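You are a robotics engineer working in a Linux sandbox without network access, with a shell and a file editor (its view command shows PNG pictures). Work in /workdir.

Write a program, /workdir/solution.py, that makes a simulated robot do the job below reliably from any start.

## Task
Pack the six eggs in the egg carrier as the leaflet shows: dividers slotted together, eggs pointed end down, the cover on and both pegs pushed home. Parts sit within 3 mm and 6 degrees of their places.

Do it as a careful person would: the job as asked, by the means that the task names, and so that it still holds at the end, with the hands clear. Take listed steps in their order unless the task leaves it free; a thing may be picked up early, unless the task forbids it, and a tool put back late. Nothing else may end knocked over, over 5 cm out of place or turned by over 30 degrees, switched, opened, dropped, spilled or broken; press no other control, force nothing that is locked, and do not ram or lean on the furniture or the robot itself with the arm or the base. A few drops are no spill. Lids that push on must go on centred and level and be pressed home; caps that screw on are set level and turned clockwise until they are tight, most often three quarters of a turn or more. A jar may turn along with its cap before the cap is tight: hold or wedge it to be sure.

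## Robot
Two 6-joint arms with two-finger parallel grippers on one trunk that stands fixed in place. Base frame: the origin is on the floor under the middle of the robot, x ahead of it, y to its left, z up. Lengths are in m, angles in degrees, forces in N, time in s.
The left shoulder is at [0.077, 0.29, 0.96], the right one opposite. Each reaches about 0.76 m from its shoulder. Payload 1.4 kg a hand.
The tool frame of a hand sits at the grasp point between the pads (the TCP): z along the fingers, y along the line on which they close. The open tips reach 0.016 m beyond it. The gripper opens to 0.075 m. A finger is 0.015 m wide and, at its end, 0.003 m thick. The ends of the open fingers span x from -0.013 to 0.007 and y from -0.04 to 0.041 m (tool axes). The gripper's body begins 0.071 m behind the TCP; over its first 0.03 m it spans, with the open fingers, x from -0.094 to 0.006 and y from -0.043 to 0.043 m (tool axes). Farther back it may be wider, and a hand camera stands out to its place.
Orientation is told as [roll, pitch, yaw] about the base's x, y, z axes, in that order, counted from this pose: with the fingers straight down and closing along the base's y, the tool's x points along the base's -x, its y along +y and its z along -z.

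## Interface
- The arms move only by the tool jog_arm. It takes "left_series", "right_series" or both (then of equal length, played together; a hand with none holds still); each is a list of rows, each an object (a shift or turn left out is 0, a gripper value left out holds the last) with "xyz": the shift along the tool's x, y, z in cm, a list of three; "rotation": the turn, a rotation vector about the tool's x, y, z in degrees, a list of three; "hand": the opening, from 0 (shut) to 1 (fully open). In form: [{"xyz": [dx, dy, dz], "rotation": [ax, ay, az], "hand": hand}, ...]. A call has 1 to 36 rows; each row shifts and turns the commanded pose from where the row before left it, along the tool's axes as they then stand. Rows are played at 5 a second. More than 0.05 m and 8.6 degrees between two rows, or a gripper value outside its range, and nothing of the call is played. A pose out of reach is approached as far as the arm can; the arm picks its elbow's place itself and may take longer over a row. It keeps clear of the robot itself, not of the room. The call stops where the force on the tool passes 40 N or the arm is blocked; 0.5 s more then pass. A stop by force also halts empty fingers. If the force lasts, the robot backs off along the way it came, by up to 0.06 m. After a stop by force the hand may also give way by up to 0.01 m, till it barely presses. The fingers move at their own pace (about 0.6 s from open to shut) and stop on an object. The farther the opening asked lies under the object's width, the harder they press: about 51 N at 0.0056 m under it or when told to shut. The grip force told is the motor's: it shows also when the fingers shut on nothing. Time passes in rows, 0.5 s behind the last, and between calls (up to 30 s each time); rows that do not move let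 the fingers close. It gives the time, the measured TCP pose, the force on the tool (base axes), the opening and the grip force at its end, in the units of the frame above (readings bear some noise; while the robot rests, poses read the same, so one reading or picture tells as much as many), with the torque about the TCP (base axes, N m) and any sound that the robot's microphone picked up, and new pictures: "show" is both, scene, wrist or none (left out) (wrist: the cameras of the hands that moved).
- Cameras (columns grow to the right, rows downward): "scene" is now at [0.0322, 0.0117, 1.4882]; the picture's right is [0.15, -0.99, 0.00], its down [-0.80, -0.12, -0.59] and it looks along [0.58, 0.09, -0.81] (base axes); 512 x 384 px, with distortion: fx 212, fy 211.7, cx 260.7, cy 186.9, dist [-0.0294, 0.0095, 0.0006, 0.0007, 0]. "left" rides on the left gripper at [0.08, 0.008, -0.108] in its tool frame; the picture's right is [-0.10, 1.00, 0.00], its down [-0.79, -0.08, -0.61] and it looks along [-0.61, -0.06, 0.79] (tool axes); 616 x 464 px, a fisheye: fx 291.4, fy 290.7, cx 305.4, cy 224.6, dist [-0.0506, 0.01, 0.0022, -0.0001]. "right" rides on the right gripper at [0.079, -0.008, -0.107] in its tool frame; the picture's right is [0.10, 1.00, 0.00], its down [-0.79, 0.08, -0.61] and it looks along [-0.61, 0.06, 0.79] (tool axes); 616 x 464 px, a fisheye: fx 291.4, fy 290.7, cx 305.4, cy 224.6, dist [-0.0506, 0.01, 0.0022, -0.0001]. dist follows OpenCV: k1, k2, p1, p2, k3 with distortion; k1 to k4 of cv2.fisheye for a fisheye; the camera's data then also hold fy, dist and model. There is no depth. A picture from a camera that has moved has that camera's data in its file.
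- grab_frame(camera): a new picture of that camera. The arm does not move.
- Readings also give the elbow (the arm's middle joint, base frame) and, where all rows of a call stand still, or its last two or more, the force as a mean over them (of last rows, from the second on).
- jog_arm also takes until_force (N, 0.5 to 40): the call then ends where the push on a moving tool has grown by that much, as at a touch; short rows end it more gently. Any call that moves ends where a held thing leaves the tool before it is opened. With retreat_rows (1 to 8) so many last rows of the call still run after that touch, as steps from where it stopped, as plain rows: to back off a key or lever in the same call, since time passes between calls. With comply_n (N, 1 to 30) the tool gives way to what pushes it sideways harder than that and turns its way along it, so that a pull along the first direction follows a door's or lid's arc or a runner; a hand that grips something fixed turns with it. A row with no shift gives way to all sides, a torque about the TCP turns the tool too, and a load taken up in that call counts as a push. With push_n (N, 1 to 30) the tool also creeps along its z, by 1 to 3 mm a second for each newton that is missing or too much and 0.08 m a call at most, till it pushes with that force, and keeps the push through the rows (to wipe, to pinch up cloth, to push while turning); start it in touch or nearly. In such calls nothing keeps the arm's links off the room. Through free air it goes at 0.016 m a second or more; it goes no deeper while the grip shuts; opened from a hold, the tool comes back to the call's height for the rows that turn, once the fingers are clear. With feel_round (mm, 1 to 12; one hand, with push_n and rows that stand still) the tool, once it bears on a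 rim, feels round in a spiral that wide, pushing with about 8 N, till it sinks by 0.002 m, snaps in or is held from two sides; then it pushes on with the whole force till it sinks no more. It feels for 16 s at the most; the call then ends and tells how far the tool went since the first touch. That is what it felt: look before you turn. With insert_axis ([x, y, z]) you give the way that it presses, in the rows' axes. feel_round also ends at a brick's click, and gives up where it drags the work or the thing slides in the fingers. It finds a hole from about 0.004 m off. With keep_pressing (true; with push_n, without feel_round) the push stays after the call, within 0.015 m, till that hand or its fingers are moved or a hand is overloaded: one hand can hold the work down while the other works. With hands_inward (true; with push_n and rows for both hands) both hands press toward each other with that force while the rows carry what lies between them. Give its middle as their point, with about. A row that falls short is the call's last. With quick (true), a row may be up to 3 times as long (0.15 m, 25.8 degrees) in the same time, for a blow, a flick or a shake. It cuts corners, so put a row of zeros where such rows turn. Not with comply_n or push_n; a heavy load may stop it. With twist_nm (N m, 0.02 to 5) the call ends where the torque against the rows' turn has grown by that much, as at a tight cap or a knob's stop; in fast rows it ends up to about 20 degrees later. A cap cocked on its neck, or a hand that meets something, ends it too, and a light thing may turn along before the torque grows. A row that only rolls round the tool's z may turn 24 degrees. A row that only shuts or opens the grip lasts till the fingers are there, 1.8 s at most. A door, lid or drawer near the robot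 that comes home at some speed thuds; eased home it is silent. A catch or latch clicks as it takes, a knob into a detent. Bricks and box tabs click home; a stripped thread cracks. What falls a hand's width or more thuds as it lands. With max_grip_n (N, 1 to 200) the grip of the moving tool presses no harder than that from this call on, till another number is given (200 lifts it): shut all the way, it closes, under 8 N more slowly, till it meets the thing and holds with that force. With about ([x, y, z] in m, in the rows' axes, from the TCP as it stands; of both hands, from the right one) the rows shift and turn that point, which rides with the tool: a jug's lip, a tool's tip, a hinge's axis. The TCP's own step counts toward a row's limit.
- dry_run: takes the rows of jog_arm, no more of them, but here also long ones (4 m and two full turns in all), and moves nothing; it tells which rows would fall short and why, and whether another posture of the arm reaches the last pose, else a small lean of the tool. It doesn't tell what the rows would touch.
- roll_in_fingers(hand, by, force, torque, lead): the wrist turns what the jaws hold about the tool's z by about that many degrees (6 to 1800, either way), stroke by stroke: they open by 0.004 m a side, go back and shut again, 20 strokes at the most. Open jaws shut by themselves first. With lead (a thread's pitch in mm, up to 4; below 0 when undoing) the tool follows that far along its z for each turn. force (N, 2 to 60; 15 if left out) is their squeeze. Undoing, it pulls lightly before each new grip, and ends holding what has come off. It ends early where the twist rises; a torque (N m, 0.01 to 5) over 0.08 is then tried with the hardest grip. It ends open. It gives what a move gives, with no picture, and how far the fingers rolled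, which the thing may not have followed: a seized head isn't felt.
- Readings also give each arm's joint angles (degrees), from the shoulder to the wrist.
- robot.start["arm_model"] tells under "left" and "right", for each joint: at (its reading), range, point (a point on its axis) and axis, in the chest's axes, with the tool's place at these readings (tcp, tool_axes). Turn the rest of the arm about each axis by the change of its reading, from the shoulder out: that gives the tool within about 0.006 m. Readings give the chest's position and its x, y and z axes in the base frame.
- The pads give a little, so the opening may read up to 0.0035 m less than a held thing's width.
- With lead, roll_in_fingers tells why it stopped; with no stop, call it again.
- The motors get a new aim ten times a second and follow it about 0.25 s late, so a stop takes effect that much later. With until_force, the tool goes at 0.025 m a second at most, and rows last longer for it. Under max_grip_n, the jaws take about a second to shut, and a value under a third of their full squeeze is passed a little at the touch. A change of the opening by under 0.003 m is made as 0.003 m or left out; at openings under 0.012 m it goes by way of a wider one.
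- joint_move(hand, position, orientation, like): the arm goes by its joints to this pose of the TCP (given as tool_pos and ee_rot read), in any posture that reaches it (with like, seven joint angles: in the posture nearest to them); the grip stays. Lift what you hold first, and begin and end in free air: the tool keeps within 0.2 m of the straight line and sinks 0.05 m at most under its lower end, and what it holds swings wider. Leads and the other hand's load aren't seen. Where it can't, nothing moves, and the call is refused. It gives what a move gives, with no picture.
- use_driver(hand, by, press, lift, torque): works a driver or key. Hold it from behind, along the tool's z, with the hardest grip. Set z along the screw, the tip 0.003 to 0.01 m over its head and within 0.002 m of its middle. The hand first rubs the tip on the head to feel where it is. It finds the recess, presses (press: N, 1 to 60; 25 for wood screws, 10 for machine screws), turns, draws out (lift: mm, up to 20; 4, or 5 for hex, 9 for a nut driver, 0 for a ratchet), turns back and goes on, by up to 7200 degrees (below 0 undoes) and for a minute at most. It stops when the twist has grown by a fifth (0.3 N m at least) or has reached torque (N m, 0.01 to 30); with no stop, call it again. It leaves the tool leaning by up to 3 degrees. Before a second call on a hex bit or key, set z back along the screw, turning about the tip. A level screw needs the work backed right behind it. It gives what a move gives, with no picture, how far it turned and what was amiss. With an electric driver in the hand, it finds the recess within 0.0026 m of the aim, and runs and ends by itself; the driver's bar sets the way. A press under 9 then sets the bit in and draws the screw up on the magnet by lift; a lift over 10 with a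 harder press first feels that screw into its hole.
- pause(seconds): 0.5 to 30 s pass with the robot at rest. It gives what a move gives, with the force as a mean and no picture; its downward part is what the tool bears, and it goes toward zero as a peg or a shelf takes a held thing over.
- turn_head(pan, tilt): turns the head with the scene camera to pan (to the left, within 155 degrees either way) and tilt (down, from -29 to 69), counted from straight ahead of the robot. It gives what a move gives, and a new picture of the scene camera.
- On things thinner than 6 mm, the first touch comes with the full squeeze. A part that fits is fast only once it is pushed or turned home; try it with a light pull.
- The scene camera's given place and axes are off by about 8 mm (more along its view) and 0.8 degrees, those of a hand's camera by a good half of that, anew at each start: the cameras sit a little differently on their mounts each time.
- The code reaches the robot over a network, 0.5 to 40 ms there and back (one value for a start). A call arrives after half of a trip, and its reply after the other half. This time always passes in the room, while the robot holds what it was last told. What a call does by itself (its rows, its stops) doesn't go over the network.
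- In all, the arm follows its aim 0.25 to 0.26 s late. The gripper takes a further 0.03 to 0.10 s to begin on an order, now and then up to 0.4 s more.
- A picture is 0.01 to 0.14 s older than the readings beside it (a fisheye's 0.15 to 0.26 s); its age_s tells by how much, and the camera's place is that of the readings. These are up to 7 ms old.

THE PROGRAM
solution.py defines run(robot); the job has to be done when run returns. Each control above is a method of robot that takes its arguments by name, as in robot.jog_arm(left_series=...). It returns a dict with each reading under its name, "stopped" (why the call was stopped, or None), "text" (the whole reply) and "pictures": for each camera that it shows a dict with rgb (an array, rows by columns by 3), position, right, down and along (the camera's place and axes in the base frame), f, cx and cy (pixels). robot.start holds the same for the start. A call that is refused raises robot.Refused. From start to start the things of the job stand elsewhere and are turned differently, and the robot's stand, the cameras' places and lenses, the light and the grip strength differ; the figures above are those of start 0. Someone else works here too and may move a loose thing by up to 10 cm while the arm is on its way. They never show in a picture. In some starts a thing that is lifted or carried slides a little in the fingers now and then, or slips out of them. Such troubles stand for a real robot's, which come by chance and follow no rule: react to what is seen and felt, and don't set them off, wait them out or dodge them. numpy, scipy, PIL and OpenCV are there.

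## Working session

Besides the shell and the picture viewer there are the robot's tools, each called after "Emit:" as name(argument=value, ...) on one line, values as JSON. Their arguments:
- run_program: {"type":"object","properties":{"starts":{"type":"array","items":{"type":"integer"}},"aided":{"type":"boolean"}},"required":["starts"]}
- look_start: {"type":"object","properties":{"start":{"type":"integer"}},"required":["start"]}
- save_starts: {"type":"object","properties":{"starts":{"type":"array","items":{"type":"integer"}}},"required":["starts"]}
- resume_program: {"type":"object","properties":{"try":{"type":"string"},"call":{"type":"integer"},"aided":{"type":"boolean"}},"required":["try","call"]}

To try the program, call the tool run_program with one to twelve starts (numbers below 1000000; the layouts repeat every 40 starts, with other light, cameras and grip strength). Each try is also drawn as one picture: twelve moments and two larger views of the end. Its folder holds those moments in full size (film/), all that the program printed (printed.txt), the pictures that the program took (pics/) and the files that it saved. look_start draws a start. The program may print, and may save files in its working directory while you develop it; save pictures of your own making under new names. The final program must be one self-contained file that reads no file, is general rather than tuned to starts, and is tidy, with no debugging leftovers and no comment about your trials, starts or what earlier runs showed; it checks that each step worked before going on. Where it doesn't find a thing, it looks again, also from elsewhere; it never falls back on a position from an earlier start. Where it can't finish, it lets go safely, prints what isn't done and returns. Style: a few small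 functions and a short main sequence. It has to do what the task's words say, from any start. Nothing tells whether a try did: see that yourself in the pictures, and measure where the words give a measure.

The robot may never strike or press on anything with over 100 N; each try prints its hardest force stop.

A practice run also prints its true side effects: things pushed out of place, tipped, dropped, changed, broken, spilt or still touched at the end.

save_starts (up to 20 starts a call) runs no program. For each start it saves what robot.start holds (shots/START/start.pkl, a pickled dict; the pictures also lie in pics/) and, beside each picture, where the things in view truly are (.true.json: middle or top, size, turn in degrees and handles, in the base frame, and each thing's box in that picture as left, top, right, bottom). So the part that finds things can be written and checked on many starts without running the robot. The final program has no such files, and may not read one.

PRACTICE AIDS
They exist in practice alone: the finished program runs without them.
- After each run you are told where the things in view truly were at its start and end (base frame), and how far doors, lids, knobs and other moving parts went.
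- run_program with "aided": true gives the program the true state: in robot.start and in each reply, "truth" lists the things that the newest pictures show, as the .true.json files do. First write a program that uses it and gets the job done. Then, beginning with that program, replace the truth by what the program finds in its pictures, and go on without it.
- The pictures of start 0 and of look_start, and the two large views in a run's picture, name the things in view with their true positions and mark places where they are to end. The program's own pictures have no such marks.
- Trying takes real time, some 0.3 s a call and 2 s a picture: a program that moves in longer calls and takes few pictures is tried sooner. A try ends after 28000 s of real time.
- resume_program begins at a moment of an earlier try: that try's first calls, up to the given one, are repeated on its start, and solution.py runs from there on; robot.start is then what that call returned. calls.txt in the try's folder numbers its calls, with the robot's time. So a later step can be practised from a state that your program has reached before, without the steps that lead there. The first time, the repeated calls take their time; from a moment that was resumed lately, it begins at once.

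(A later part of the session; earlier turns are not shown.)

```bash
cd /workdir; wc -l src/*.py; cat src/10_geometry.py src/20_shapes.py
```

```text
  117 src/10_geometry.py
  221 src/20_shapes.py
  309 src/30_vision.py
  112 src/40_arm.py
  143 src/50_cell.py
  153 src/60_survey.py
  190 src/70_handling.py
  212 src/80_steps.py
   36 src/90_main.py
 1493 total
"""Packs six eggs in the egg carrier: dividers, eggs, cover, pegs.

Lengths are in mm and angles in degrees. A pose is a 4 x 4 matrix in the base frame.
"""
from itertools import product

import cv2
import numpy as np
from scipy.optimize import least_squares
from scipy.spatial.transform import Rotation

TABLE = 740.0


class Failed(Exception):
    """A step that could not be done."""


# ---------------------------------------------------------------- poses

def shift(x=0.0, y=0.0, z=0.0):
    """Pose(s) shifted by x, y, z."""
    offset = np.stack(np.broadcast_arrays(x, y, z), -1)
    pose = np.tile(np.eye(4), offset.shape[:-1] + (1, 1))
    pose[..., :3, 3] = offset
    return pose


def turn(axis, angle):
    """Pose(s) turned about the axis "x", "y" or "z"."""
    i, j = {"x": (1, 2), "y": (2, 0), "z": (0, 1)}[axis]
    angle = np.radians(angle)
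    pose = np.tile(np.eye(4), angle.shape + (1, 1))
    pose[..., i, i] = pose[..., j, j] = np.cos(angle)
    pose[..., j, i], pose[..., i, j] = np.sin(angle), -np.sin(angle)
    return pose


def to_pose(step):
    """Pose of a shift and a rotation vector."""
    pose = shift(*step[:3])
    pose[:3, :3] = Rotation.from_rotvec(step[3:], degrees=True).as_matrix()
    return pose


def to_step(pose):
    """Shift and rotation vector of a pose."""
    return np.r_[pose[:3, 3], Rotation.from_matrix(pose[:3, :3]).as_rotvec(degrees=True)]


def nudged(pose, step):
    """The pose shifted and turned in place by a step that is given in base axes."""
    result = to_pose(np.r_[0, 0, 0, step[3:]]) @ pose
    result[:3, 3] = pose[:3, 3] + step[:3]
    return result


def between(a, b):
    """The step(s) that nudge pose(s) a into pose(s) b."""
    turned = Rotation.from_matrix((b @ inv(a))[..., :3, :3]).as_rotvec(degrees=True)
    return np.concatenate([b[..., :3, 3] - a[..., :3, 3], turned], -1)


def apply(pose, points):
    """Points carried by pose(s)."""
    return points @ np.swapaxes(pose[..., :3, :3], -1, -2) + pose[..., None, :3, 3]


def heading(pose):
    return np.degrees(np.arctan2(pose[..., 1, 0], pose[..., 0, 0]))


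def flat(x, y, yaw=0.0, height=0.0):
    """Pose(s) lying level on the table."""
    return shift(x, y, TABLE + height) @ turn("z", yaw)


inv, norm = np.linalg.inv, np.linalg.norm
DOWN = turn("y", 180.0)


# ---------------------------------------------------------------- kinematics

UPPER_ARM, FOREARM, WRIST, TOOL = 264.0, (245.0, 60.0), 74.0, shift(44.0, 0.0, 166.5)


def links(root, q):
    """Poses of the elbow, the wrist and the tool for joints q = (pan, shoulder, elbow, pitch, roll, spin)."""
    pan, shoulder, elbow, pitch, roll, spin = np.moveaxis(q, -1, 0)
    a = shift(*root) @ turn("z", pan) @ shift(20.0) @ turn("y", shoulder) @ shift(z=UPPER_ARM)
    b = a @ turn("y", elbow - 90) @ shift(FOREARM[0], 0.0, FOREARM[1])
    c = b @ turn("y", pitch - 90) @ shift(z=-WRIST) @ turn("x", roll) @ turn("z", spin) @ DOWN @ TOOL
    return a, b, c


def forward(root, q):
    return links(root, q)[2]


def inverse(root, tool):
    """Joints for tool pose(s), and the reach that is left (below 0: too far, the arm stops short)."""
    wrist = tool @ inv(DOWN @ TOOL)
    x, y, z = np.moveaxis(wrist[..., :3, 3] - root, -1, 0)
    pan = np.degrees(np.arctan2(y, x))
    local = turn("z", -pan) @ wrist
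    lean = np.arctan2(local[..., 0, 2], local[..., 2, 2])
    roll = np.arcsin(np.clip(-local[..., 1, 2], -1, 1))
    spin = np.arctan2(local[..., 1, 0], local[..., 1, 1])
    out, up = np.hypot(x, y) - 20 + WRIST * np.sin(lean), z + WRIST * np.cos(lean)
    fore, crank = np.hypot(*FOREARM), np.arctan2(*FOREARM[::-1])
    spare = UPPER_ARM + fore - np.hypot(out, up)
    span = np.minimum(np.hypot(out, up), UPPER_ARM + fore - 3)
    bend = np.arccos(np.clip((span ** 2 - UPPER_ARM ** 2 - fore ** 2) / (2 * UPPER_ARM * fore), -1, 1))
    shoulder = np.arccos(np.clip(up / span, -1, 1)) - np.arctan2(fore * np.sin(bend), UPPER_ARM + fore * np.cos(bend))
    elbow = bend + crank
    angles = np.degrees([shoulder, elbow, lean + np.pi - shoulder - elbow, roll, spin])
    return np.stack([pan, *angles], -1), spare


# ---------------------------------------------------------------- shapes

# Mean and spread of (log red/green, log green/blue, log green), relative to the table top.
COLOURS = {
    "wood": ((0.14, 0.26, -0.3), (0.065, 0.11, 0.9)),
    "egg": ((0.29, 0.27, -0.4), (0.07, 0.10, 0.7)),
    "red": ((0.75, 0.0, -1.0), (0.25, 0.20, 1.0)),
    "brown": ((0.27, 0.04, -1.0), (0.12, 0.11, 0.6)),
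    "dark": ((0.05, -0.04, -1.1), (0.30, 0.14, 0.55)),
}


def along(line, spacing):
    """Evenly spaced points on a polyline, and its direction at each."""
    points, directions = [], []
    for a, b in zip(np.array(line[:-1], float), np.array(line[1:], float)):
        count = max(1, round(norm(b - a) / spacing))
        points.append(a + (np.arange(count)[:, None] + 0.5) / count * (b - a))
        directions.append(np.tile((b - a) / norm(b - a), (count, 1)))
    return np.concatenate(points), np.concatenate(directions)


def mirrored(items, signs=((1, 1), (1, -1), (-1, 1), (-1, -1))):
    """Polylines or boxes (pairs of corners) together with their mirror images in x and y."""
    return [np.array(item, float) * (sx, sy, 1) for item in items for sx, sy in signs]


def circle(x, y, z, radius):
    return [(x + radius * np.cos(a), y + radius * np.sin(a), z) for a in np.linspace(0, 2 * np.pi, 21)]


def block(x, y, bottom, top):
    """The edges of one quarter of a centred box."""
    return [[(0, y, z), (x, y, z), (x, 0, z)] for z in (bottom, top)] + [[(x, y, bottom), (x, y, top)]]


class Shape:
    """A part's edges, and boxes that fill it. The origin is the middle of its underside."""

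    rounding = 0.0

    def __init__(self, colour, lines, boxes, spacing=4.0, symmetry=180):
        self.colour, self.lines, self.symmetry = colour, lines, symmetry
        self.points, self.directions = map(np.concatenate, zip(*(along(line, spacing) for line in lines)))
        self.boxes = np.unique(np.sort(np.array(boxes, float), axis=1), axis=0)
        self.middle = (self.points.min(0) + self.points.max(0)) / 2
        self.radius = norm(self.points[:, :2], axis=1).max()

    def edges(self, eye):
        return self.points, self.directions


class EggShape:
    """An egg standing on its pointed end; its only edge is its outline."""

    colour, symmetry, rounding, radius, middle = "egg", 0, 21.5, 21.5, np.array([0.0, 0.0, 29.0])
    boxes = np.array([[(0.0, 0.0, 23.0), (0.0, 0.0, 34.5)]])

    def __init__(self):
        polar, around = np.arccos(np.linspace(-0.999, 0.999, 3000)), np.arange(3000) * np.pi * (3 - 5 ** 0.5)
        self.points = self.surface(polar, around)
        normals = np.cross(self.surface(polar, around + 1e-4) - self.points,
                           self.surface(polar + 1e-4, around) - self.points)
        self.normals = normals / norm(normals, axis=1, keepdims=True)

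    @staticmethod
    def surface(polar, around):
        radius = 21.45 * np.sin(polar) ** 0.87 * (1 - 0.08 * np.cos(polar))
        return np.stack([radius * np.cos(around), radius * np.sin(around), 28 * (1 - np.cos(polar))], -1)

    def edges(self, eye):
        rays = (self.points - eye) / norm(self.points - eye, axis=1, keepdims=True)
        grazing = np.abs((rays * self.normals).sum(1)) < 0.03
        return self.points[grazing], np.cross(self.normals[grazing], rays[grazing])


class PegShape(Shape):
    """A peg with its tip along x. The head's edges are rounded, so where they show depends on the eye."""

    centre, half, fillet = np.array([-16.0, 0.0, 10.0]), np.array([9.0, 7.0, 10.0]), 2.2

    def __init__(self):
        (x, y, z), inset = self.half - self.fillet, self.half - 0.3 * self.fillet
        shank = [[(-7, 6.1, height), (18, 6.1, height), (25, 3.5, height), (25, 0, height)] for height in (0, 7)]
        lines = [line + self.centre for line in mirrored(block(x, y, -z, z))] + mirrored(shank, ((1, 1), (1, -1)))
        boxes = [(self.centre - inset, self.centre + inset), ((-8, -6, 0), (18, 6, 7)), ((18, -3.5, 0), (25, 3.5, 7))]
        super().__init__("red", lines, boxes, 2.0, 360)

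    def edges(self, eye):
        outward = np.sign(self.points - self.centre) * (1 - np.abs(self.directions)) / 2 ** 0.5
        grazing = np.cross(self.directions, self.points - eye)
        grazing /= norm(grazing, axis=1, keepdims=True)
        lean = (grazing * outward).sum(1, keepdims=True)
        bulge = np.where(np.abs(lean) > 0.707, grazing * np.sign(lean), outward)
        return self.points + self.fillet * bulge * (self.points[:, :1] < -7), self.directions


def divider_shape(half):
    ends = [[(half, 1.5, z), (half, 1.5, 23.5 - z)] for z in (1.5, 3)]
    return Shape("dark", mirrored(block(half, 1.5, 0, 23.5) + ends), [((-half, -1.5, 0), (half, 1.5, 23.5))])


def closed_shape(cover):
    """The carrier with the cover on it; the cover's pose is relative to the carrier."""
    return Shape("wood", CARRIER.lines + [apply(cover, line) for line in COVER.lines],
                 [*CARRIER.boxes, *apply(cover, COVER.boxes), ((-93, -62.5, 20), (93, 62.5, 71))])


def rack_shape(slots):
    """The rack with dividers standing in the given slots."""
    lines = mirrored(block(44.4, 71.7, 0, 7.4)) + [circle(0, y, 8, 3) for y in (-66, 66)]
    boxes = [((-44.4, -71.7, 0), (44.4, 71.7, 7.4))]
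    for y, side in product((-50, 0, 50), (-1, 1)):
        lines += [[(-44.4, y + side * edge, 16.9), (44.4, y + side * edge, 16.9)] for edge in (3.6, 6.6)]
        boxes += [((-44.4, y + side * 3.6, 0), (44.4, y + side * 6.6, 16.9))]
    for shape, place in slots:
        lines += [apply(place, line) for line in shape.lines]
        boxes += list(apply(place, shape.boxes))
    return Shape("dark", lines, boxes, symmetry=360)


EGG_SEAT, SLOT_PLAY = 6.0, 11.0
CUPS = [(x, y) for x in (-62, 0, 62) for y in (-31, 31)]
CARRIER = Shape(
    "wood",
    mirrored([[(0, 69.2, 44), (102.4, 69.2, 44), (102.4, 14, 44)], [(0, 69.2, 0), (102.4, 69.2, 0), (102.4, 0, 0)],
              [(102.4, 69.2, 0), (102.4, 69.2, 44)], [(38, 62.1, 44), (93.1, 62.1, 44), (93.1, 14, 44)],
              [(38, 62, 20), (93, 62, 20), (93, 8, 20)]] + [[(0, 62.1, z), (24, 62.1, z)] for z in (20, 44)]
             + [[(x, 14, 44), (x, 14, 96), (x, 9, 102), (x, 0, 102)] for x in (93, 103)]
             + [[(x, 0, 77.3), (x, 7, 77.3), (x, 7, 88.4), (x, 0, 88.4)] for x in (93, 103)])
    + [circle(x, y, 20, 17.5) for x, y in CUPS],
    mirrored([((-102.4, -69.2, 0), (102.4, 69.2, 20)), ((-102.4, 62, 0), (102.4, 69.2, 44)),
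              ((93, -69.2, 0), (102.4, 69.2, 44)), ((93, -14, 44), (103, 14, 77.3)), ((93, 7, 44), (103, 14, 96)),
              ((93, -9, 88.4), (103, 9, 102))]))
COVER = Shape(
    "wood",
    mirrored(block(126, 70, 27, 34) + block(44.3, 8, 34, 55.5)
             + [[(91.5, 0, 34), (91.5, 15.5, 34), (104.5, 15.5, 34), (104.5, 0, 34)],
                [(0, 70, 0), (103, 70, 0), (103, 70, 27)]]),
    mirrored([((-126, -70, 27), (126, 70, 34)), ((-44.3, -8, 34), (44.3, 8, 55.5)), ((-103, 62, 0), (103, 70, 27))]))
TRAY = Shape("brown", mirrored(block(110, 70, 0, 15)), [((-110, -70, 0), (110, 70, 15))])
DECK = Shape("dark", mirrored(block(163, 400, 700, 864)), [((-163, -400, 700), (163, 400, 864))])
EGG, PEG, LONG, SHORT = EggShape(), PegShape(), divider_shape(92), divider_shape(61)
RACK_SLOTS = [(LONG, shift(0, -50, 8)), (SHORT, shift(0, 0, 8)), (SHORT, shift(0, 50, 8))]
RACK, FULL_RACK = rack_shape([]), rack_shape(RACK_SLOTS)

# Where the parts belong, relative to the carrier.
DIVIDER_SEATS = [shift(z=20.0), shift(31, 0, 20) @ turn("z", 90.0), shift(-31, 0, 20) @ turn("z", 90.0)]
EGG_SEATS = [shift(x, y, EGG_SEAT) for x, y in CUPS]
COVER_SEAT = shift(z=44.0)
PEG_SEATS = [shift(96, 0, 78) @ turn("z", 180.0), shift(-96, 0, 78)]

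# A finger's outer front edge and inner rear edge in the tool frame, with y counted from its pad.
FINGER_FRONT = [(6, 3.1, 14.5), (6, 5.4, 2), (6, 7.6, -11), (6, 14.7, -28), (6, 21.4, -44)]
FINGER_REAR = [(-7.1, 0.3, 14.5), (-15.4, 0.2, 5), (-24.6, 0.6, -5), (-33.6, 1.3, -15), (-42.7, 1.9, -25)]


def finger_surface(sections):
    """Points on a stretch of finger whose cross sections are given as (z, x of the rear edge, thickness)."""
    rings = [[(6, 0, z), (6, thick, z), (rear, thick, z), (rear, 0, z)]
             for z, rear, thick in [sections[0], *along(sections, 7.5)[0]]]
    return np.concatenate([np.r_[ring, along(ring[1:3], 9)[0], along(ring[2:], 9)[0]] for ring in rings])


BLADE = finger_surface([(15.6, -8.5, 3), (14.5, -8.5, 3.1), (2, -18.2, 5.4), (-11, -30, 7.6), (-28, -45.5, 14.7)])
HEEL = finger_surface([(-28, -46, 15.5), (-36, -55, 20), (-43, -70, 23), (-47.5, -93, 28), (-70, -93, 28)])


def finger(points, width, sign):
    return (np.asarray(points, float) + (0, width / 2, 0)) * (1, sign, 1)


def fingers(width):
    return [finger(part, width, sign) for part in (BLADE, HEEL) for sign in (1, -1)]


class Thing:
    """A part. It stands on the table, or moves with its bearer: a hand or another part."""

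    def __init__(self, name, shape, pose, bearer=None):
        self.name, self.shape, self.bearer, self.local = name, shape, bearer, pose
        self.original, self.seated, self.taken_from = self, False, None

    @property
    def pose(self):
        return self.local if self.bearer is None else self.bearer.pose @ self.local

    @pose.setter
    def pose(self, pose):
        self.local = pose if self.bearer is None else inv(self.bearer.pose) @ pose

    def ride(self, bearer):
        pose, self.bearer = self.pose, bearer
        self.pose = pose

    def copy(self, move=np.eye(4)):
        """A stand-in to try out another pose with."""
        twin = Thing(self.name, self.shape, move @ self.pose)
        twin.original = self.original
        return twin

    @property
    def middle(self):
        return apply(self.pose, self.shape.middle[None])[0]

    def distance(self, points):
        """How far each point is from the part."""
        local = apply(inv(self.pose), points)[..., None, :]
        outside = np.maximum(self.shape.boxes[:, 0] - local, local - self.shape.boxes[:, 1])
        return (norm(np.maximum(outside, 0), axis=-1) + np.minimum(outside.max(-1), 0)).min(-1) - self.shape.rounding

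    def hides(self, points, eye):
        """Which points cannot be seen from the eye for this part."""
        local, eye = apply(inv(self.pose), points)[:, None], apply(inv(self.pose), eye[None])
        grow = 0.95 * self.shape.rounding - 0.2
        near = (self.shape.boxes[:, 0] - grow - local) / (eye - local + 1e-9)
        far = (self.shape.boxes[:, 1] + grow - local) / (eye - local + 1e-9)
        enter, leave = np.minimum(near, far).max(2), np.maximum(near, far).min(2)
        return ((enter < leave) & (leave > 0) & (enter < 1)).any(1)
```

```bash
cd /workdir; cat src/40_arm.py src/50_cell.py
```

```text
# ---------------------------------------------------------------- arms

def corners(low, high, counts):
    return np.array(list(product(*(np.linspace(a, b, n) for a, b, n in zip(low, high, counts)))))


# The gripper's body, the wrist behind it and the camera, in the tool frame.
HOUSINGS = [corners((-94, -43, -101), (6, 43, -71), (5, 5, 2)), corners((-80, -36, -230), (-8, 36, -110), (2, 2, 4)),
            corners((58, -22, -126), (95, 22, -92), (3, 3, 3))]
LIMITS = np.array([(-140, -85, 18, -86, -80, -114), (140, 115, 172, 86, 80, 114)], float)


class Arm:
    """One arm. Its motors' readings plus the offsets, counted from its root, give the tool's true pose."""

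    def __init__(self, robot, side):
        self.robot, self.side, g = robot, side, 1 if side == "left" else -1
        self.root = self.nominal = np.array([60.0, 300.0 * g, 960.0])
        self.offsets, self.lead, self.white, self.held, self.span = np.zeros(6), np.zeros(6), None, None, 0.0
        self.mount = shift(80, 7.9 * g, -107.4)
        self.mount[:3, :3] = Rotation.from_matrix(
            [[-0.0976 * g, -0.7871, -0.6091], [0.9952, -0.0772 * g, -0.0598 * g], [0, -0.612, 0.7908]]).as_matrix()
        self.read(robot.start)
        self.command = forward(self.nominal, self.joints)

    def read(self, reply):
        pose = shift(*np.array(reply[self.side + "_tool_pos"]) * 1000)
        pose[:3, :3] = Rotation.from_euler("xyz", reply[self.side + "_ee_rot"], degrees=True).as_matrix()
        self.joints = inverse(self.nominal, pose @ DOWN)[0]
        self.width = reply[self.side + "_width"] * 1000

    def tool_at(self, joints):
        return forward(self.root, joints + self.offsets)

    @property
    def pose(self):
        return self.tool_at(self.joints)

    def jog(self, rows, **options):
        for first in range(0, len(rows), 36):
            reply = self.robot.jog_arm(**{self.side + "_series": rows[first:first + 36]}, **options)
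            self.read(reply)
            if reply["stopped"]:
                self.command, self.lead = forward(self.nominal, self.joints), np.zeros(6)
                raise Failed(f"the {self.side} arm was stopped: {reply['stopped']}")

    def play(self, tools, opening=None):
        """Takes the tool through the poses, one to a row; the opening is in mm."""
        rows = []
        for joints in inverse(self.root, np.array(tools))[0]:
            aim = nudged(forward(self.nominal, np.clip(joints - self.offsets, *LIMITS)), self.lead)
            way = between(self.command, aim)
            count = int(max(norm(way[:3]) / 45, norm(way[3:]) / 8)) + 1
            for _ in range(count):
                step = to_step(inv(self.command) @ nudged(self.command, way / count))
                self.command = nudged(self.command, way / count)
                rows.append({"xyz": (step[:3] / 10).tolist(), "rotation": step[3:].tolist()})
        if opening is not None:
            rows[0]["hand"] = opening / 75
        self.jog(rows)

    def slide(self, goal, step=5.0, within=0.8, tries=6, most=12.0):
        """Moves the tool straight to the goal, leading the soft joints by their error. Returns what is left of the way."""
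        start, limit = self.pose, np.repeat([most, most / 6], 3)
        way = between(start, goal)
        count = int(max(norm(way[:3]), 2 * norm(way[3:])) / step) + 1
        for i in range(1, count + tries + 1):
            aim = nudged(start, way * min(i / count, 1))
            self.play([aim])
            error = between(self.pose, aim)
            if i >= count and norm(error * (1, 1, 0.7, 1, 1, 0.7)) < within:
                break
            self.lead = np.clip(self.lead + 0.65 * error, -limit, limit)
        return norm(error[:3])

    def relax(self):
        """Stops pressing on whatever the tool touches."""
        self.lead = np.zeros(6)
        self.play([self.pose])

    def open(self, opening, bearer=None):
        """Opens the fingers; what they held stays with the bearer."""
        if self.held:
            self.held.ride(bearer)
        self.held = None
        self.jog([{"hand": opening / 75}, {}])

    def shut(self, force):
        self.jog([{"hand": 0.0}, {}, {}, {}], max_grip_n=force)

    def hold(self, thing):
        self.held, self.span = thing, self.width
        thing.ride(self)

    def has_dropped(self):
        return self.held is not None and self.width < 0.5 * self.span

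    def strain(self, tools):
        """What it costs to take up each tool pose; 1000 or more if it is out of reach."""
        joints, spare = inverse(self.root, tools)
        room = np.minimum(joints - self.offsets - LIMITS[0], LIMITS[1] - joints + self.offsets).min(-1)
        return 30 / np.maximum(spare - 3, 0.01) + 12 / np.maximum(room, 0.01)

    def spheres(self, tools):
        """Centres and radii of spheres that enclose the hand and the forearm."""
        elbow, wrist, _ = (link[..., None, :3, 3] for link in links(self.root, inverse(self.root, tools)[0]))
        forearm = elbow + (wrist - elbow) * np.array([0, 0.35, 0.7, 1])[:, None]
        hand = apply(tools, np.array([(-4, 0, 0), (-15, 25, -50), (-15, -25, -50), (-55, 0, -80), (-44, 0, -165),
                                      (75, 0, -115), (15, 0, -110)], float))
        return np.concatenate([hand, forearm], -2), np.array([32, 40, 40, 58, 55, 36, 35, 55, 50, 50, 55])


# ---------------------------------------------------------------- looking and planning

def aimed(yaw, pitch, roll=0.0):
    """Tool orientation(s): fingers down, the camera behind them seen along the yaw, then pitched forward."""
    return turn("z", yaw) @ turn("y", -np.asarray(pitch)) @ turn("x", roll) @ DOWN


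def options(*ranges):
    """Every combination of the ranges' values, as one array for each range."""
    return np.array(list(product(*ranges)), float).T


def level(pose, height=0.0):
    """The pose set level at a height over the table, with its place and heading kept."""
    return flat(pose[0, 3], pose[1, 3], heading(pose), height)


def raised(tools, lift):
    """Tool poses drawn back, half upward and half along the fingers."""
    return shift(z=lift / 2) @ tools @ shift(z=-lift / 2)


def bearing(arm, point):
    x, y = np.asarray(point)[:2] - arm.root[:2]
    return np.degrees(np.arctan2(y, x))


def evenly(root, nodes, step):
    """Tool poses along nodes given as joint angles, in rows of at most about that step that start and end gently."""
    fine = np.concatenate([np.linspace(a, b, 12, endpoint=False) for a, b in zip(nodes, nodes[1:])] + [nodes[-1:]])
    tools = forward(root, fine)
    ways = between(tools[:-1], tools[1:])
    length = np.r_[0, np.cumsum(np.maximum(norm(ways[:, :3], axis=1) / step, norm(ways[:, 3:], axis=1) / 6.5) + 1e-9)]
    ticks = np.linspace(0, 1, int(1.25 * length[-1]) + 3)
    eased = length[-1] * (ticks - 0.1 * np.sin(2 * np.pi * ticks))
    return forward(root, np.stack([np.interp(eased, length, column) for column in fine.T], 1))


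class Cell:
    """The two arms and all that is known to stand on the table."""

    def __init__(self, robot):
        self.robot, self.deck = robot, Thing("deck", DECK, np.eye(4))
        self.things, self.carrier = [self.deck], None
        self.arms = self.left, self.right = Arm(robot, "left"), Arm(robot, "right")

    def other(self, arm):
        return self.right if arm is self.left else self.left

    def all(self, name):
        return [thing for thing in self.things if thing.name == name]

    def free_arms(self):
        return [arm for arm in self.arms if not arm.held]

    def riders(self, bearer):
        return [thing for thing in self.things if thing.bearer is bearer]

    def loose(self, name):
        return [thing for thing in self.all(name) if not thing.seated]

    def vacant(self, name, seats):
        """The seats that none of the things of that name has taken yet."""
        taken = [thing.local[:3, 3] for thing in self.all(name) if thing.seated]
        return [seat for seat in seats if all(norm(seat[:3, 3] - place) > 20 for place in taken)]

    def look(self, *arms):
        """A picture from each of these arms, taken at rest."""
        reply = self.robot.pause(seconds=0.5)
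        for arm in self.arms:
            arm.read(reply)
        return [View(arm, self.robot.grab_frame(camera=arm.side)["pictures"][arm.side], self.other(arm)) for arm in arms]

    def distance(self, points, ignore=()):
        """How far each point is from the nearest thing, up to 40 mm."""
        gaps = np.full(points.shape[:-1], 40.0)
        for thing in self.things:
            if thing not in ignore:
                near = norm(points - thing.middle, axis=-1) < thing.shape.radius + 70
                gaps[near] = np.minimum(gaps[near], thing.distance(points[near]))
        return gaps

    def gap(self, arm, tools, width, ignore=(), load=False):
        """The clearance of the hand (and of its load) at each tool pose, up to 40 mm."""
        parts = fingers(width) + HOUSINGS
        if load and arm.held:
            parts.append(apply(arm.held.local, arm.held.shape.points[::len(arm.held.shape.points) // 60]))
        points, held = apply(tools, np.concatenate(parts)), [hand.held for hand in self.arms if hand in (arm, *ignore)]
        gaps = np.minimum(points[..., 2] - TABLE, self.distance(points, [*ignore, *held])).min(-1)
        mine, radii = arm.spheres(tools)
        trunk = np.maximum(mine[..., :7, 0] - 70, np.abs(mine[..., :7, 1]) - 400) - radii[:7]
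        if self.other(arm) not in ignore:
            theirs = self.other(arm).spheres(self.other(arm).pose)[0]
            gaps = np.minimum(gaps, (norm(mine[..., None, :] - theirs, axis=-1) - radii[:, None] - radii).min((-1, -2)))
        return np.minimum(gaps, trunk.min(-1))

    def cost(self, arm, tools, width, ignore=(), rise=0.0):
        """How awkward and how cramped each tool pose is, together with the way to it from that much higher."""
        costs = np.maximum(arm.strain(tools), arm.strain(raised(tools, rise)))
        able = costs < 1000
        if able.any():
            gaps = [self.gap(arm, raised(tools[able], up), width, [*ignore, self.other(arm)]) for up in (0, 25, 50)]
            costs[able] += 12 / np.maximum(np.min(gaps, 0) - 0.5, 0.01)
        return costs

    def travel(self, arm, goal, opening=None):
        """Takes the tool to the goal by the lowest way that is clear; a long way leads over the tallest part."""
        start, best = arm.pose, None
        width = max(arm.width, opening or 0)
        for height in (0, 130, 170, 210, 250)[int(norm(between(start, goal)[:2]) > 100):]:
            ends = [[shift(z=up) @ pose for up in np.linspace(0, max(TABLE + height - pose[2, 3], 0), 4)]
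                    for pose in (start, goal)]
            nodes = np.clip(inverse(arm.root, np.array(ends[0] + ends[1][::-1]))[0] - arm.offsets, *LIMITS)
            tools = evenly(arm.root, nodes + arm.offsets, 26 if arm.held else 36)
            gaps = self.gap(arm, tools, width, load=True)
            away = np.minimum(*(norm(tools[:, :2, 3] - pose[:2, 3], axis=1) for pose in (start, goal)))
            margin = (gaps - np.minimum(0.5 * away + min(gaps[0], gaps[-1], 20) - 2, 25)).min()
            if best is None or margin > best[0]:
                best = margin, tools
            if margin >= 0:
                break
        if best[0] < -20:
            raise Failed(f"no clear way for the {arm.side} arm")
        arm.lead = np.zeros(6)
        arm.play(best[1][1:], opening)

    def park(self, arm):
        goal = flat(260, 420 if arm is self.left else -320, 0, 250) @ aimed(0, 10)
        if norm(between(arm.pose, goal)) > 30:
            self.travel(arm, goal)

    def watch(self, arm, target, azimuth=None, elevation=65, distance=270):
        """Aims a hand's camera at a point, from as near the wished direction and distance as it can."""
        azimuth = bearing(arm, target) if azimuth is None else azimuth
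        yaw, up, far = options(azimuth + np.arange(-90, 91, 15), range(25, 91, 8), distance + np.arange(-30, 121, 30))
        tools = shift(*target) @ aimed(yaw, 90 - up) @ shift(z=-far) @ turn("y", 15.0) @ shift(*-arm.mount[:3, 3])
        costs = arm.strain(tools) + 200 / np.maximum(self.gap(arm, tools, 75) - 15, 0.01)
        costs += ((yaw - azimuth) / 25) ** 2 + ((up - elevation) / 12) ** 2 + ((far - distance) / 50) ** 2
        if costs.min() >= 1000:
            raise Failed(f"the {arm.side} camera cannot be aimed there")
        self.travel(arm, tools[costs.argmin()], None if arm.held else 75)
```

```bash
cd /workdir; cat src/60_survey.py src/70_handling.py
```

```text
# ---------------------------------------------------------------- finding the parts

# Where the cameras go to see the whole table: x, y, height, yaw and pitch of the tool, and the opening.
LOOKOUTS = {
    "left": [(290, 420, 260, 0, 12, 75), (370, 400, 250, 0, 30, 20), (400, 160, 260, -10, 32, 45),
             (290, 130, 260, -10, 12, 20)],
    "right": [(280, -130, 260, 0, 10, 75), (400, -110, 260, 5, 34, 20), (400, -310, 250, 0, 34, 45),
              (290, -320, 260, 0, 12, 20)],
}


def scan(cell, arm, turned=0.0):
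    """Pictures of an arm's half of the table."""
    cell.park(cell.other(arm))
    views = []
    for x, y, height, yaw, pitch, opening in LOOKOUTS[arm.side]:
        cell.travel(arm, flat(x, y, 0, height) @ aimed(yaw + turned, pitch), None if arm.held else opening)
        views += cell.look(arm)
    return views


def best_views(views, thing):
    return sorted(views, key=lambda view: -view.share(thing) ** 3 / norm(thing.middle - view.eye))


def confirm(views, thing, others, reach, slack):
    """Seeks a thing round its pose in the views that show it best; returns how well the best two agree."""
    guess, best = thing.pose, (0.0, thing.pose)
    for first in best_views(views, thing)[:2]:
        thing.pose = guess
        score, pose = locate(first, thing, reach, 180, others, slack), thing.pose
        if score > 0.5:
            seconds = [view for view in best_views(views, thing) if view is not first][:2]
            again = [locate(view, thing.copy(), 4 * slack[0], 8, others, slack) for view in seconds]
            best = max(best, ((score + max(again)) / 2, pose), key=lambda option: option[0])
        if best[0] > 0.8:
            break
    thing.pose = best[1]
    return best[0]


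def discover(views, name, shape, count, others=(), slack=(3.0, 0.8)):
    """Up to so many things of a shape that the views show, and that are not among the others."""
    found, size = [], min(1.3 * shape.radius, 130)
    for x, y in spots(views, shape, size)[:2 * count + 5]:
        thing = Thing(name, shape, flat(x, y))
        if any(other.shape is not TRAY and other.distance(thing.middle[None])[0] < 3 for other in others):
            continue
        if any(other.shape is TRAY and other.distance(apply(thing.pose, np.zeros((1, 3))))[0] < 1 for other in others):
            thing.pose = shift(z=EGG_SEAT) @ thing.pose
        found.append((confirm(views, thing, others, 0.6 * size, slack), thing))
        chosen = []
        for score, thing in sorted(found, key=lambda option: -option[0]):
            if score > 0.62 and all(other.distance(thing.middle[None])[0] > 3 for _, other in chosen):
                chosen.append((score, thing))
        if sum(score > 0.8 for score, _ in chosen) >= count:
            break
    return [thing for _, thing in chosen[:count]] if found else []


def calibrate(cell, views, reach, slack):
    """Finds both arms' joint offsets from pictures of the large things; returns whether that went well."""
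    sightings, things = [], [thing for thing in cell.things if 50 < thing.shape.radius < 200]
    for view, thing in product(views, things):
        trial = thing.copy()
        if view.share(trial) > 0.6 and norm(trial.middle - view.eye) < 700:
            if locate(view, trial, reach, reach / 4, cell.things, slack) > 0.75:
                sightings.append((view, thing, inv(view.pose) @ trial.pose))
    if len({view.arm for view, _, _ in sightings}) < 2:
        return False
    misfits = fit_offsets([cell.left, cell.right], things, sightings)
    for view in views:
        view.refresh()
    return np.percentile(misfits, 70) < 4


def find(cell, views, name, shape, count, slack=(3.0, 0.8)):
    """Adds so many things of a shape to the cell; takes more pictures from other angles while some are missing."""
    for turned in (-30, 30, None):
        cell.things += discover(views, name, shape, count - len(cell.all(name)), cell.things, slack)
        if len(cell.all(name)) == count:
            return cell.all(name)[0]
        if turned is None:
            raise Failed(f"{len(cell.all(name))} of {count} found: {name}")
        views += scan(cell, cell.left, turned) + scan(cell, cell.right, turned)


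def survey(cell):
    """Calibrates the cameras and the arms, and finds every part."""
    views = []
    for arm in cell.arms:
        own = scan(cell, arm)
        arm.white = measure_table_colour(own)
        fit_mount(arm, own)
        views += own
    for view in views:
        view.refresh()
    cell.carrier = find(cell, views, "carrier", CARRIER, 1, (10, 3))
    for arm in cell.arms[::-1]:
        cell.park(cell.other(arm))
        for azimuth in (-70, 70):
            cell.watch(arm, cell.carrier.middle, bearing(arm, cell.carrier.middle) + azimuth, 80)
            views += cell.look(arm)
    calibrate(cell, views, 50, (10, 3))
    cell.cover = find(cell, views, "cover", COVER, 1)
    cell.tray = find(cell, views, "tray", TRAY, 1)
    cell.rack = find(cell, views, "rack", FULL_RACK, 1)
    if not calibrate(cell, views, 16, (5, 1.5)):
        raise Failed("the pictures do not agree with the arms' readings")
    cell.rack.shape = RACK
    cell.dividers = [Thing("divider", shape, place, cell.rack) for shape, place in RACK_SLOTS]
    cell.things += cell.dividers
    find(cell, views, "egg", EGG, 6)
    find(cell, views, "peg", PEG, 2)


def look_round(cell, place):
    """Two pictures of a place from the nearer hand that is free."""
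    arm = min(cell.free_arms(), key=lambda arm: norm(place - arm.root))
    cell.park(cell.other(arm))
    views = []
    for azimuth in (-30, 30):
        cell.watch(arm, place, bearing(arm, place) + azimuth, 65, 330)
        views += cell.look(arm)
    return views


def is_gone(cell, views, thing):
    """Whether the views show a thing's place clearly, and the thing is not there."""
    views = [view for view in views if norm(thing.middle - view.eye) < 480 and view.share(thing) > 0.9
             and len(view.outline(thing, cell.things)[0]) > 0.8 * len(view.outline(thing)[0])]
    return bool(views) and all(locate(view, thing.copy(), 12, 8, cell.things, (3, 0.8)) < 0.5 for view in views)


def refind(cell, lost):
    """Seeks a thing that is not where it was, and all else that turns out to be gone: first nearby, then all over."""
    views = look_round(cell, lost.middle)
    missing = [lost] + [thing for thing in cell.things[1:] if thing is not lost and thing.bearer is None
                        and is_gone(cell, views, thing)]
    for turned in (0, 30, None):
        for thing in sorted(missing, key=lambda thing: -thing.shape.radius):
            others = [other for other in cell.things if other not in missing and other.bearer not in missing]
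            for found in discover(views, thing.name, thing.shape, 1, others):
                flipped = thing.shape.symmetry == 180 and found.pose[:3, 0] @ thing.pose[:3, 0] < 0
                thing.bearer, thing.local = None, found.pose @ turn("z", 180.0 * flipped)
                missing.remove(thing)
        if lost not in missing:
            return
        if turned is None:
            raise Failed(f"the {lost.name} cannot be found")
        views += [view for arm in cell.arms for view in scan(cell, arm, turned)]


# ---------------------------------------------------------------- picking and putting

PAD = np.array([-2.0, 0.0, 8.0])


class Lost(Failed):
    """A thing is not where it was believed to be."""

    def __init__(self, thing):
        super().__init__(f"the {thing.name} is not where it was")
        self.thing = thing.original


def grips(point, orientations):
    """Tool poses that put the middle of the pads on a point."""
    return shift(*point) @ orientations @ shift(*-PAD)


def shallow(thing, eye):
    """Whether a small thing is seen so flatly that its place on the ground cannot be told."""
    return thing.shape.radius < 30 and (eye - thing.middle)[2] < 0.47 * norm(eye - thing.middle)


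def see(cell, view, thing, reach, least=0.5):
    """Updates a thing's pose from a view. What a hand holds can only slide and turn between the pads.

    One picture tells a small thing's distance badly, so that changes only as far as it has also moved sideways.
    """
    start, middle = thing.pose, thing.middle
    if isinstance(thing.bearer, Arm):
        plane = thing.bearer.pose @ shift(*PAD) @ turn("x", 90.0)
        score = locate(view, thing, reach, 0 if thing.shape.radius < 30 else reach, cell.things, (0.4, 0.4), plane)
    elif shallow(thing, view.eye):
        score = locate(view, thing, reach, 0, cell.things, frame=shift(*middle - view.eye) @ view.pose)
    else:
        score = locate(view, thing, reach, 30 * reach / thing.shape.radius, cell.things)
    if score < least:
        thing.pose = start
        raise Lost(thing)
    if thing.shape.radius < 30:
        moved, ray = thing.middle - middle, (thing.middle - view.eye) / norm(thing.middle - view.eye)
        most = 0.7 + 2 * norm(np.cross(moved, ray))
        thing.pose = shift(*ray * (np.clip(moved @ ray, -most, most) - moved @ ray)) @ thing.pose


def hidden(blocker, thing, pose, eye):
    """How much of a thing at a pose lies behind the blocker."""
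    sights = apply(pose @ shift(*thing.shape.middle), corners((-10, -10, -10), (10, 10, 20), (2, 2, 2)))
    return blocker.hides(sights, eye).mean()


def picking_cost(cell, arm, thing, grasps, opening):
    """What each grasp costs. The hand should not reach far past the thing, where the leaflet leans."""
    tools = thing.pose @ grasps
    x, _, z = np.moveaxis(apply(tools, np.concatenate(fingers(opening) + HOUSINGS)[::3]), -1, 0)
    beyond = (x - 0.45 * (z - TABLE)).max(-1) - max(thing.middle[0] + 30, cell.tray.middle[0] + 150)
    unseen = np.array([hidden(cell.deck, thing, thing.pose, eye) for eye in (tools @ arm.mount)[:, :3, 3]])
    return cell.cost(arm, tools, opening, [thing.original], 40) + np.maximum(beyond, 0) / 3 + 40 * unseen


def choose(cell, arm, thing, grasps, seats, openings, penalty=0.0):
    """The cheapest grasp and seat in the carrier for a thing, after their cost. Both are relative poses.

    The penalty may depend on the seat (rows) and the grasp (columns).
    """
    if arm.held:
        grasps, costs = inv(thing.local)[None], np.zeros((len(seats), 1))
    else:
        costs = np.zeros((len(seats), 1)) + picking_cost(cell, arm, thing, grasps, openings[0]) + penalty
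    able = costs < costs.min() + 25
    tools = cell.carrier.pose @ seats[:, None] @ grasps
    costs[able] += cell.cost(arm, tools[able], openings[1], [thing.original], 50)
    for i, j in zip(*np.nonzero(able & (costs < costs[able].min() + 5))):
        costs[i, j] += 5 * hidden(cell.carrier, thing, cell.carrier.pose @ seats[i], (tools[i, j] @ arm.mount)[:3, 3])
    seat, grasp = np.unravel_index(np.where(able, costs, np.inf).argmin(), costs.shape)
    return costs[seat, grasp], arm, grasps[grasp], seats[seat]


def cheapest(plans, thing):
    cost, *plan = min(plans, key=lambda plan: plan[0])
    if cost >= 1000:
        raise Failed(f"the {thing.name} or its place is out of reach")
    return plan


def approach(cell, arm, thing, grasp, opening):
    """Brings the open fingers round a thing, guided by the hand's camera."""
    landmark = thing.bearer if thing.name == "divider" and thing.bearer else thing
    cell.park(cell.other(arm))
    if shallow(thing, (thing.pose @ grasp @ arm.mount)[:3, 3]):
        cell.watch(arm, thing.middle, None, 55, 210)
        see(cell, *cell.look(arm), thing, 22)
    cell.travel(arm, raised(thing.pose @ grasp, 50.0), opening)
    see(cell, *cell.look(arm), landmark, 22)
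    for lift in (22.0, 0.0, 0.0, 0.0):
        arm.slide(raised(thing.pose @ grasp, lift), within=0.6 + lift / 20)
        see(cell, *cell.look(arm), landmark, 6, 0.35)
        if norm((inv(thing.pose @ grasp) @ arm.pose)[:3, 3] * (0.5, 1, 0.5)) < 0.9:
            break


def take(cell, arm, thing, grasp, widths, force, opening):
    """Closes the fingers on a thing; they have to end up between the two widths apart."""
    approach(cell, arm, thing, grasp, opening)
    arm.shut(force)
    if not widths[0] < arm.width < widths[1]:
        withdraw(arm, opening)
        raise Lost(thing)
    thing.taken_from = thing.pose
    arm.hold(thing)
    thing.local = shift(y=-apply(thing.local @ grasp, PAD[None])[0, 1]) @ thing.local
    thing.local = squared(thing.local) if thing.shape is not EGG else thing.local


def squared(local):
    """A flat-sided thing's pose in the hand once the pads have turned it parallel to them."""
    axes = np.concatenate([local[:3, :3].T, -local[:3, :3].T])
    axis = axes[axes[:, 1].argmax()]
    twist = Rotation.align_vectors([(0, 1, 0)], [axis])[0].as_rotvec(degrees=True)
    return shift(*PAD) @ to_pose(np.r_[0, 0, 0, twist]) @ shift(*-PAD) @ local


def withdraw(arm, opening, bearer=None, lift=45.0):
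    """Lets go and lifts the hand clear."""
    arm.relax()
    arm.open(opening, bearer)
    arm.slide(shift(z=lift) @ arm.pose, step=7, tries=0)


def inspect(cell, arm, thing, observer, reach):
    """Sees where the carrier stands and how a thing sits; the observer's camera adds a view from the side."""
    carrier, views = cell.carrier, cell.look(*filter(None, (arm, observer)))
    first, second = (thing, carrier) if thing.shape is COVER else (carrier, thing)
    see(cell, views[0], first, reach)
    freedom = {carrier: (carrier.pose, np.array([2, 2, 2, 0.5, 0.5, 1])), thing: (thing.pose, np.full(6, reach / 16 if observer else 0.2))}
    if observer:
        twin = first.copy()
        locate(views[1], twin, 10, 2, cell.things, (2.5, 0.7))
        views[1].pose = first.pose @ inv(twin.pose) @ views[1].pose
        freedom[views[1]] = carrier.pose, np.repeat([2, 0.5], 3)
    if len(views[-1].outline(second, cell.things)[0]) > 30:
        if reach > 5 or views[-1].agreement(second, cell.things) < 0.4:
            see(cell, views[-1], second, reach, 0.3)
    fit(views, freedom, cell.things)


def put(cell, arm, seat, way, opening, observer=None):
    """Seats the held thing. The seat is relative to the carrier, and the way to it is a list of offsets from the seat."""
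    thing = arm.held

    def tool_for(offset):
        return cell.carrier.pose @ seat @ offset @ inv(thing.local)

    cell.park(cell.other(arm))
    cell.travel(arm, shift(z=15.0) @ tool_for(way[0]))
    if observer:
        cell.watch(observer, thing.middle - (0, 0, 30), None, 35, 250)
    for _ in range(4):
        inspect(cell, arm, thing, observer, 16)
        passed = []
        try:
            for offset in way:
                arm.slide(tool_for(offset), step=4, within=0.6, most=8)
                inspect(cell, arm, thing, observer, 5)
                error = between(arm.pose, tool_for(offset))
                if max(norm(error[:3]), norm(error[3:])) > 4:
                    break
                passed.append(offset)
        finally:
            if len(passed) < len(way):
                arm.relax()
                for offset in passed[::-1] or way[:1]:
                    arm.slide(tool_for(offset), tries=0)
        if len(passed) == len(way):
            withdraw(arm, opening, cell.carrier)
            return inspect(cell, arm, thing, observer, 8)
    raise Failed(f"the {thing.name} does not go into its place")


def approve(thing, seat):
    """Marks a thing as done if it was last seen in its seat."""
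    centre = shift(*thing.shape.middle)
    error = to_step(inv(seat @ centre) @ thing.local @ centre) * (thing.name != "divider", 1, 1, 1, 1, thing.shape is not EGG)
    if norm(error[:3]) > 2.8 or norm(error[3:]) > 5:
        raise Failed(f"the {thing.name} does not sit right")
    thing.seated = True
    if thing.name == "divider":
        thing.local = seat
```

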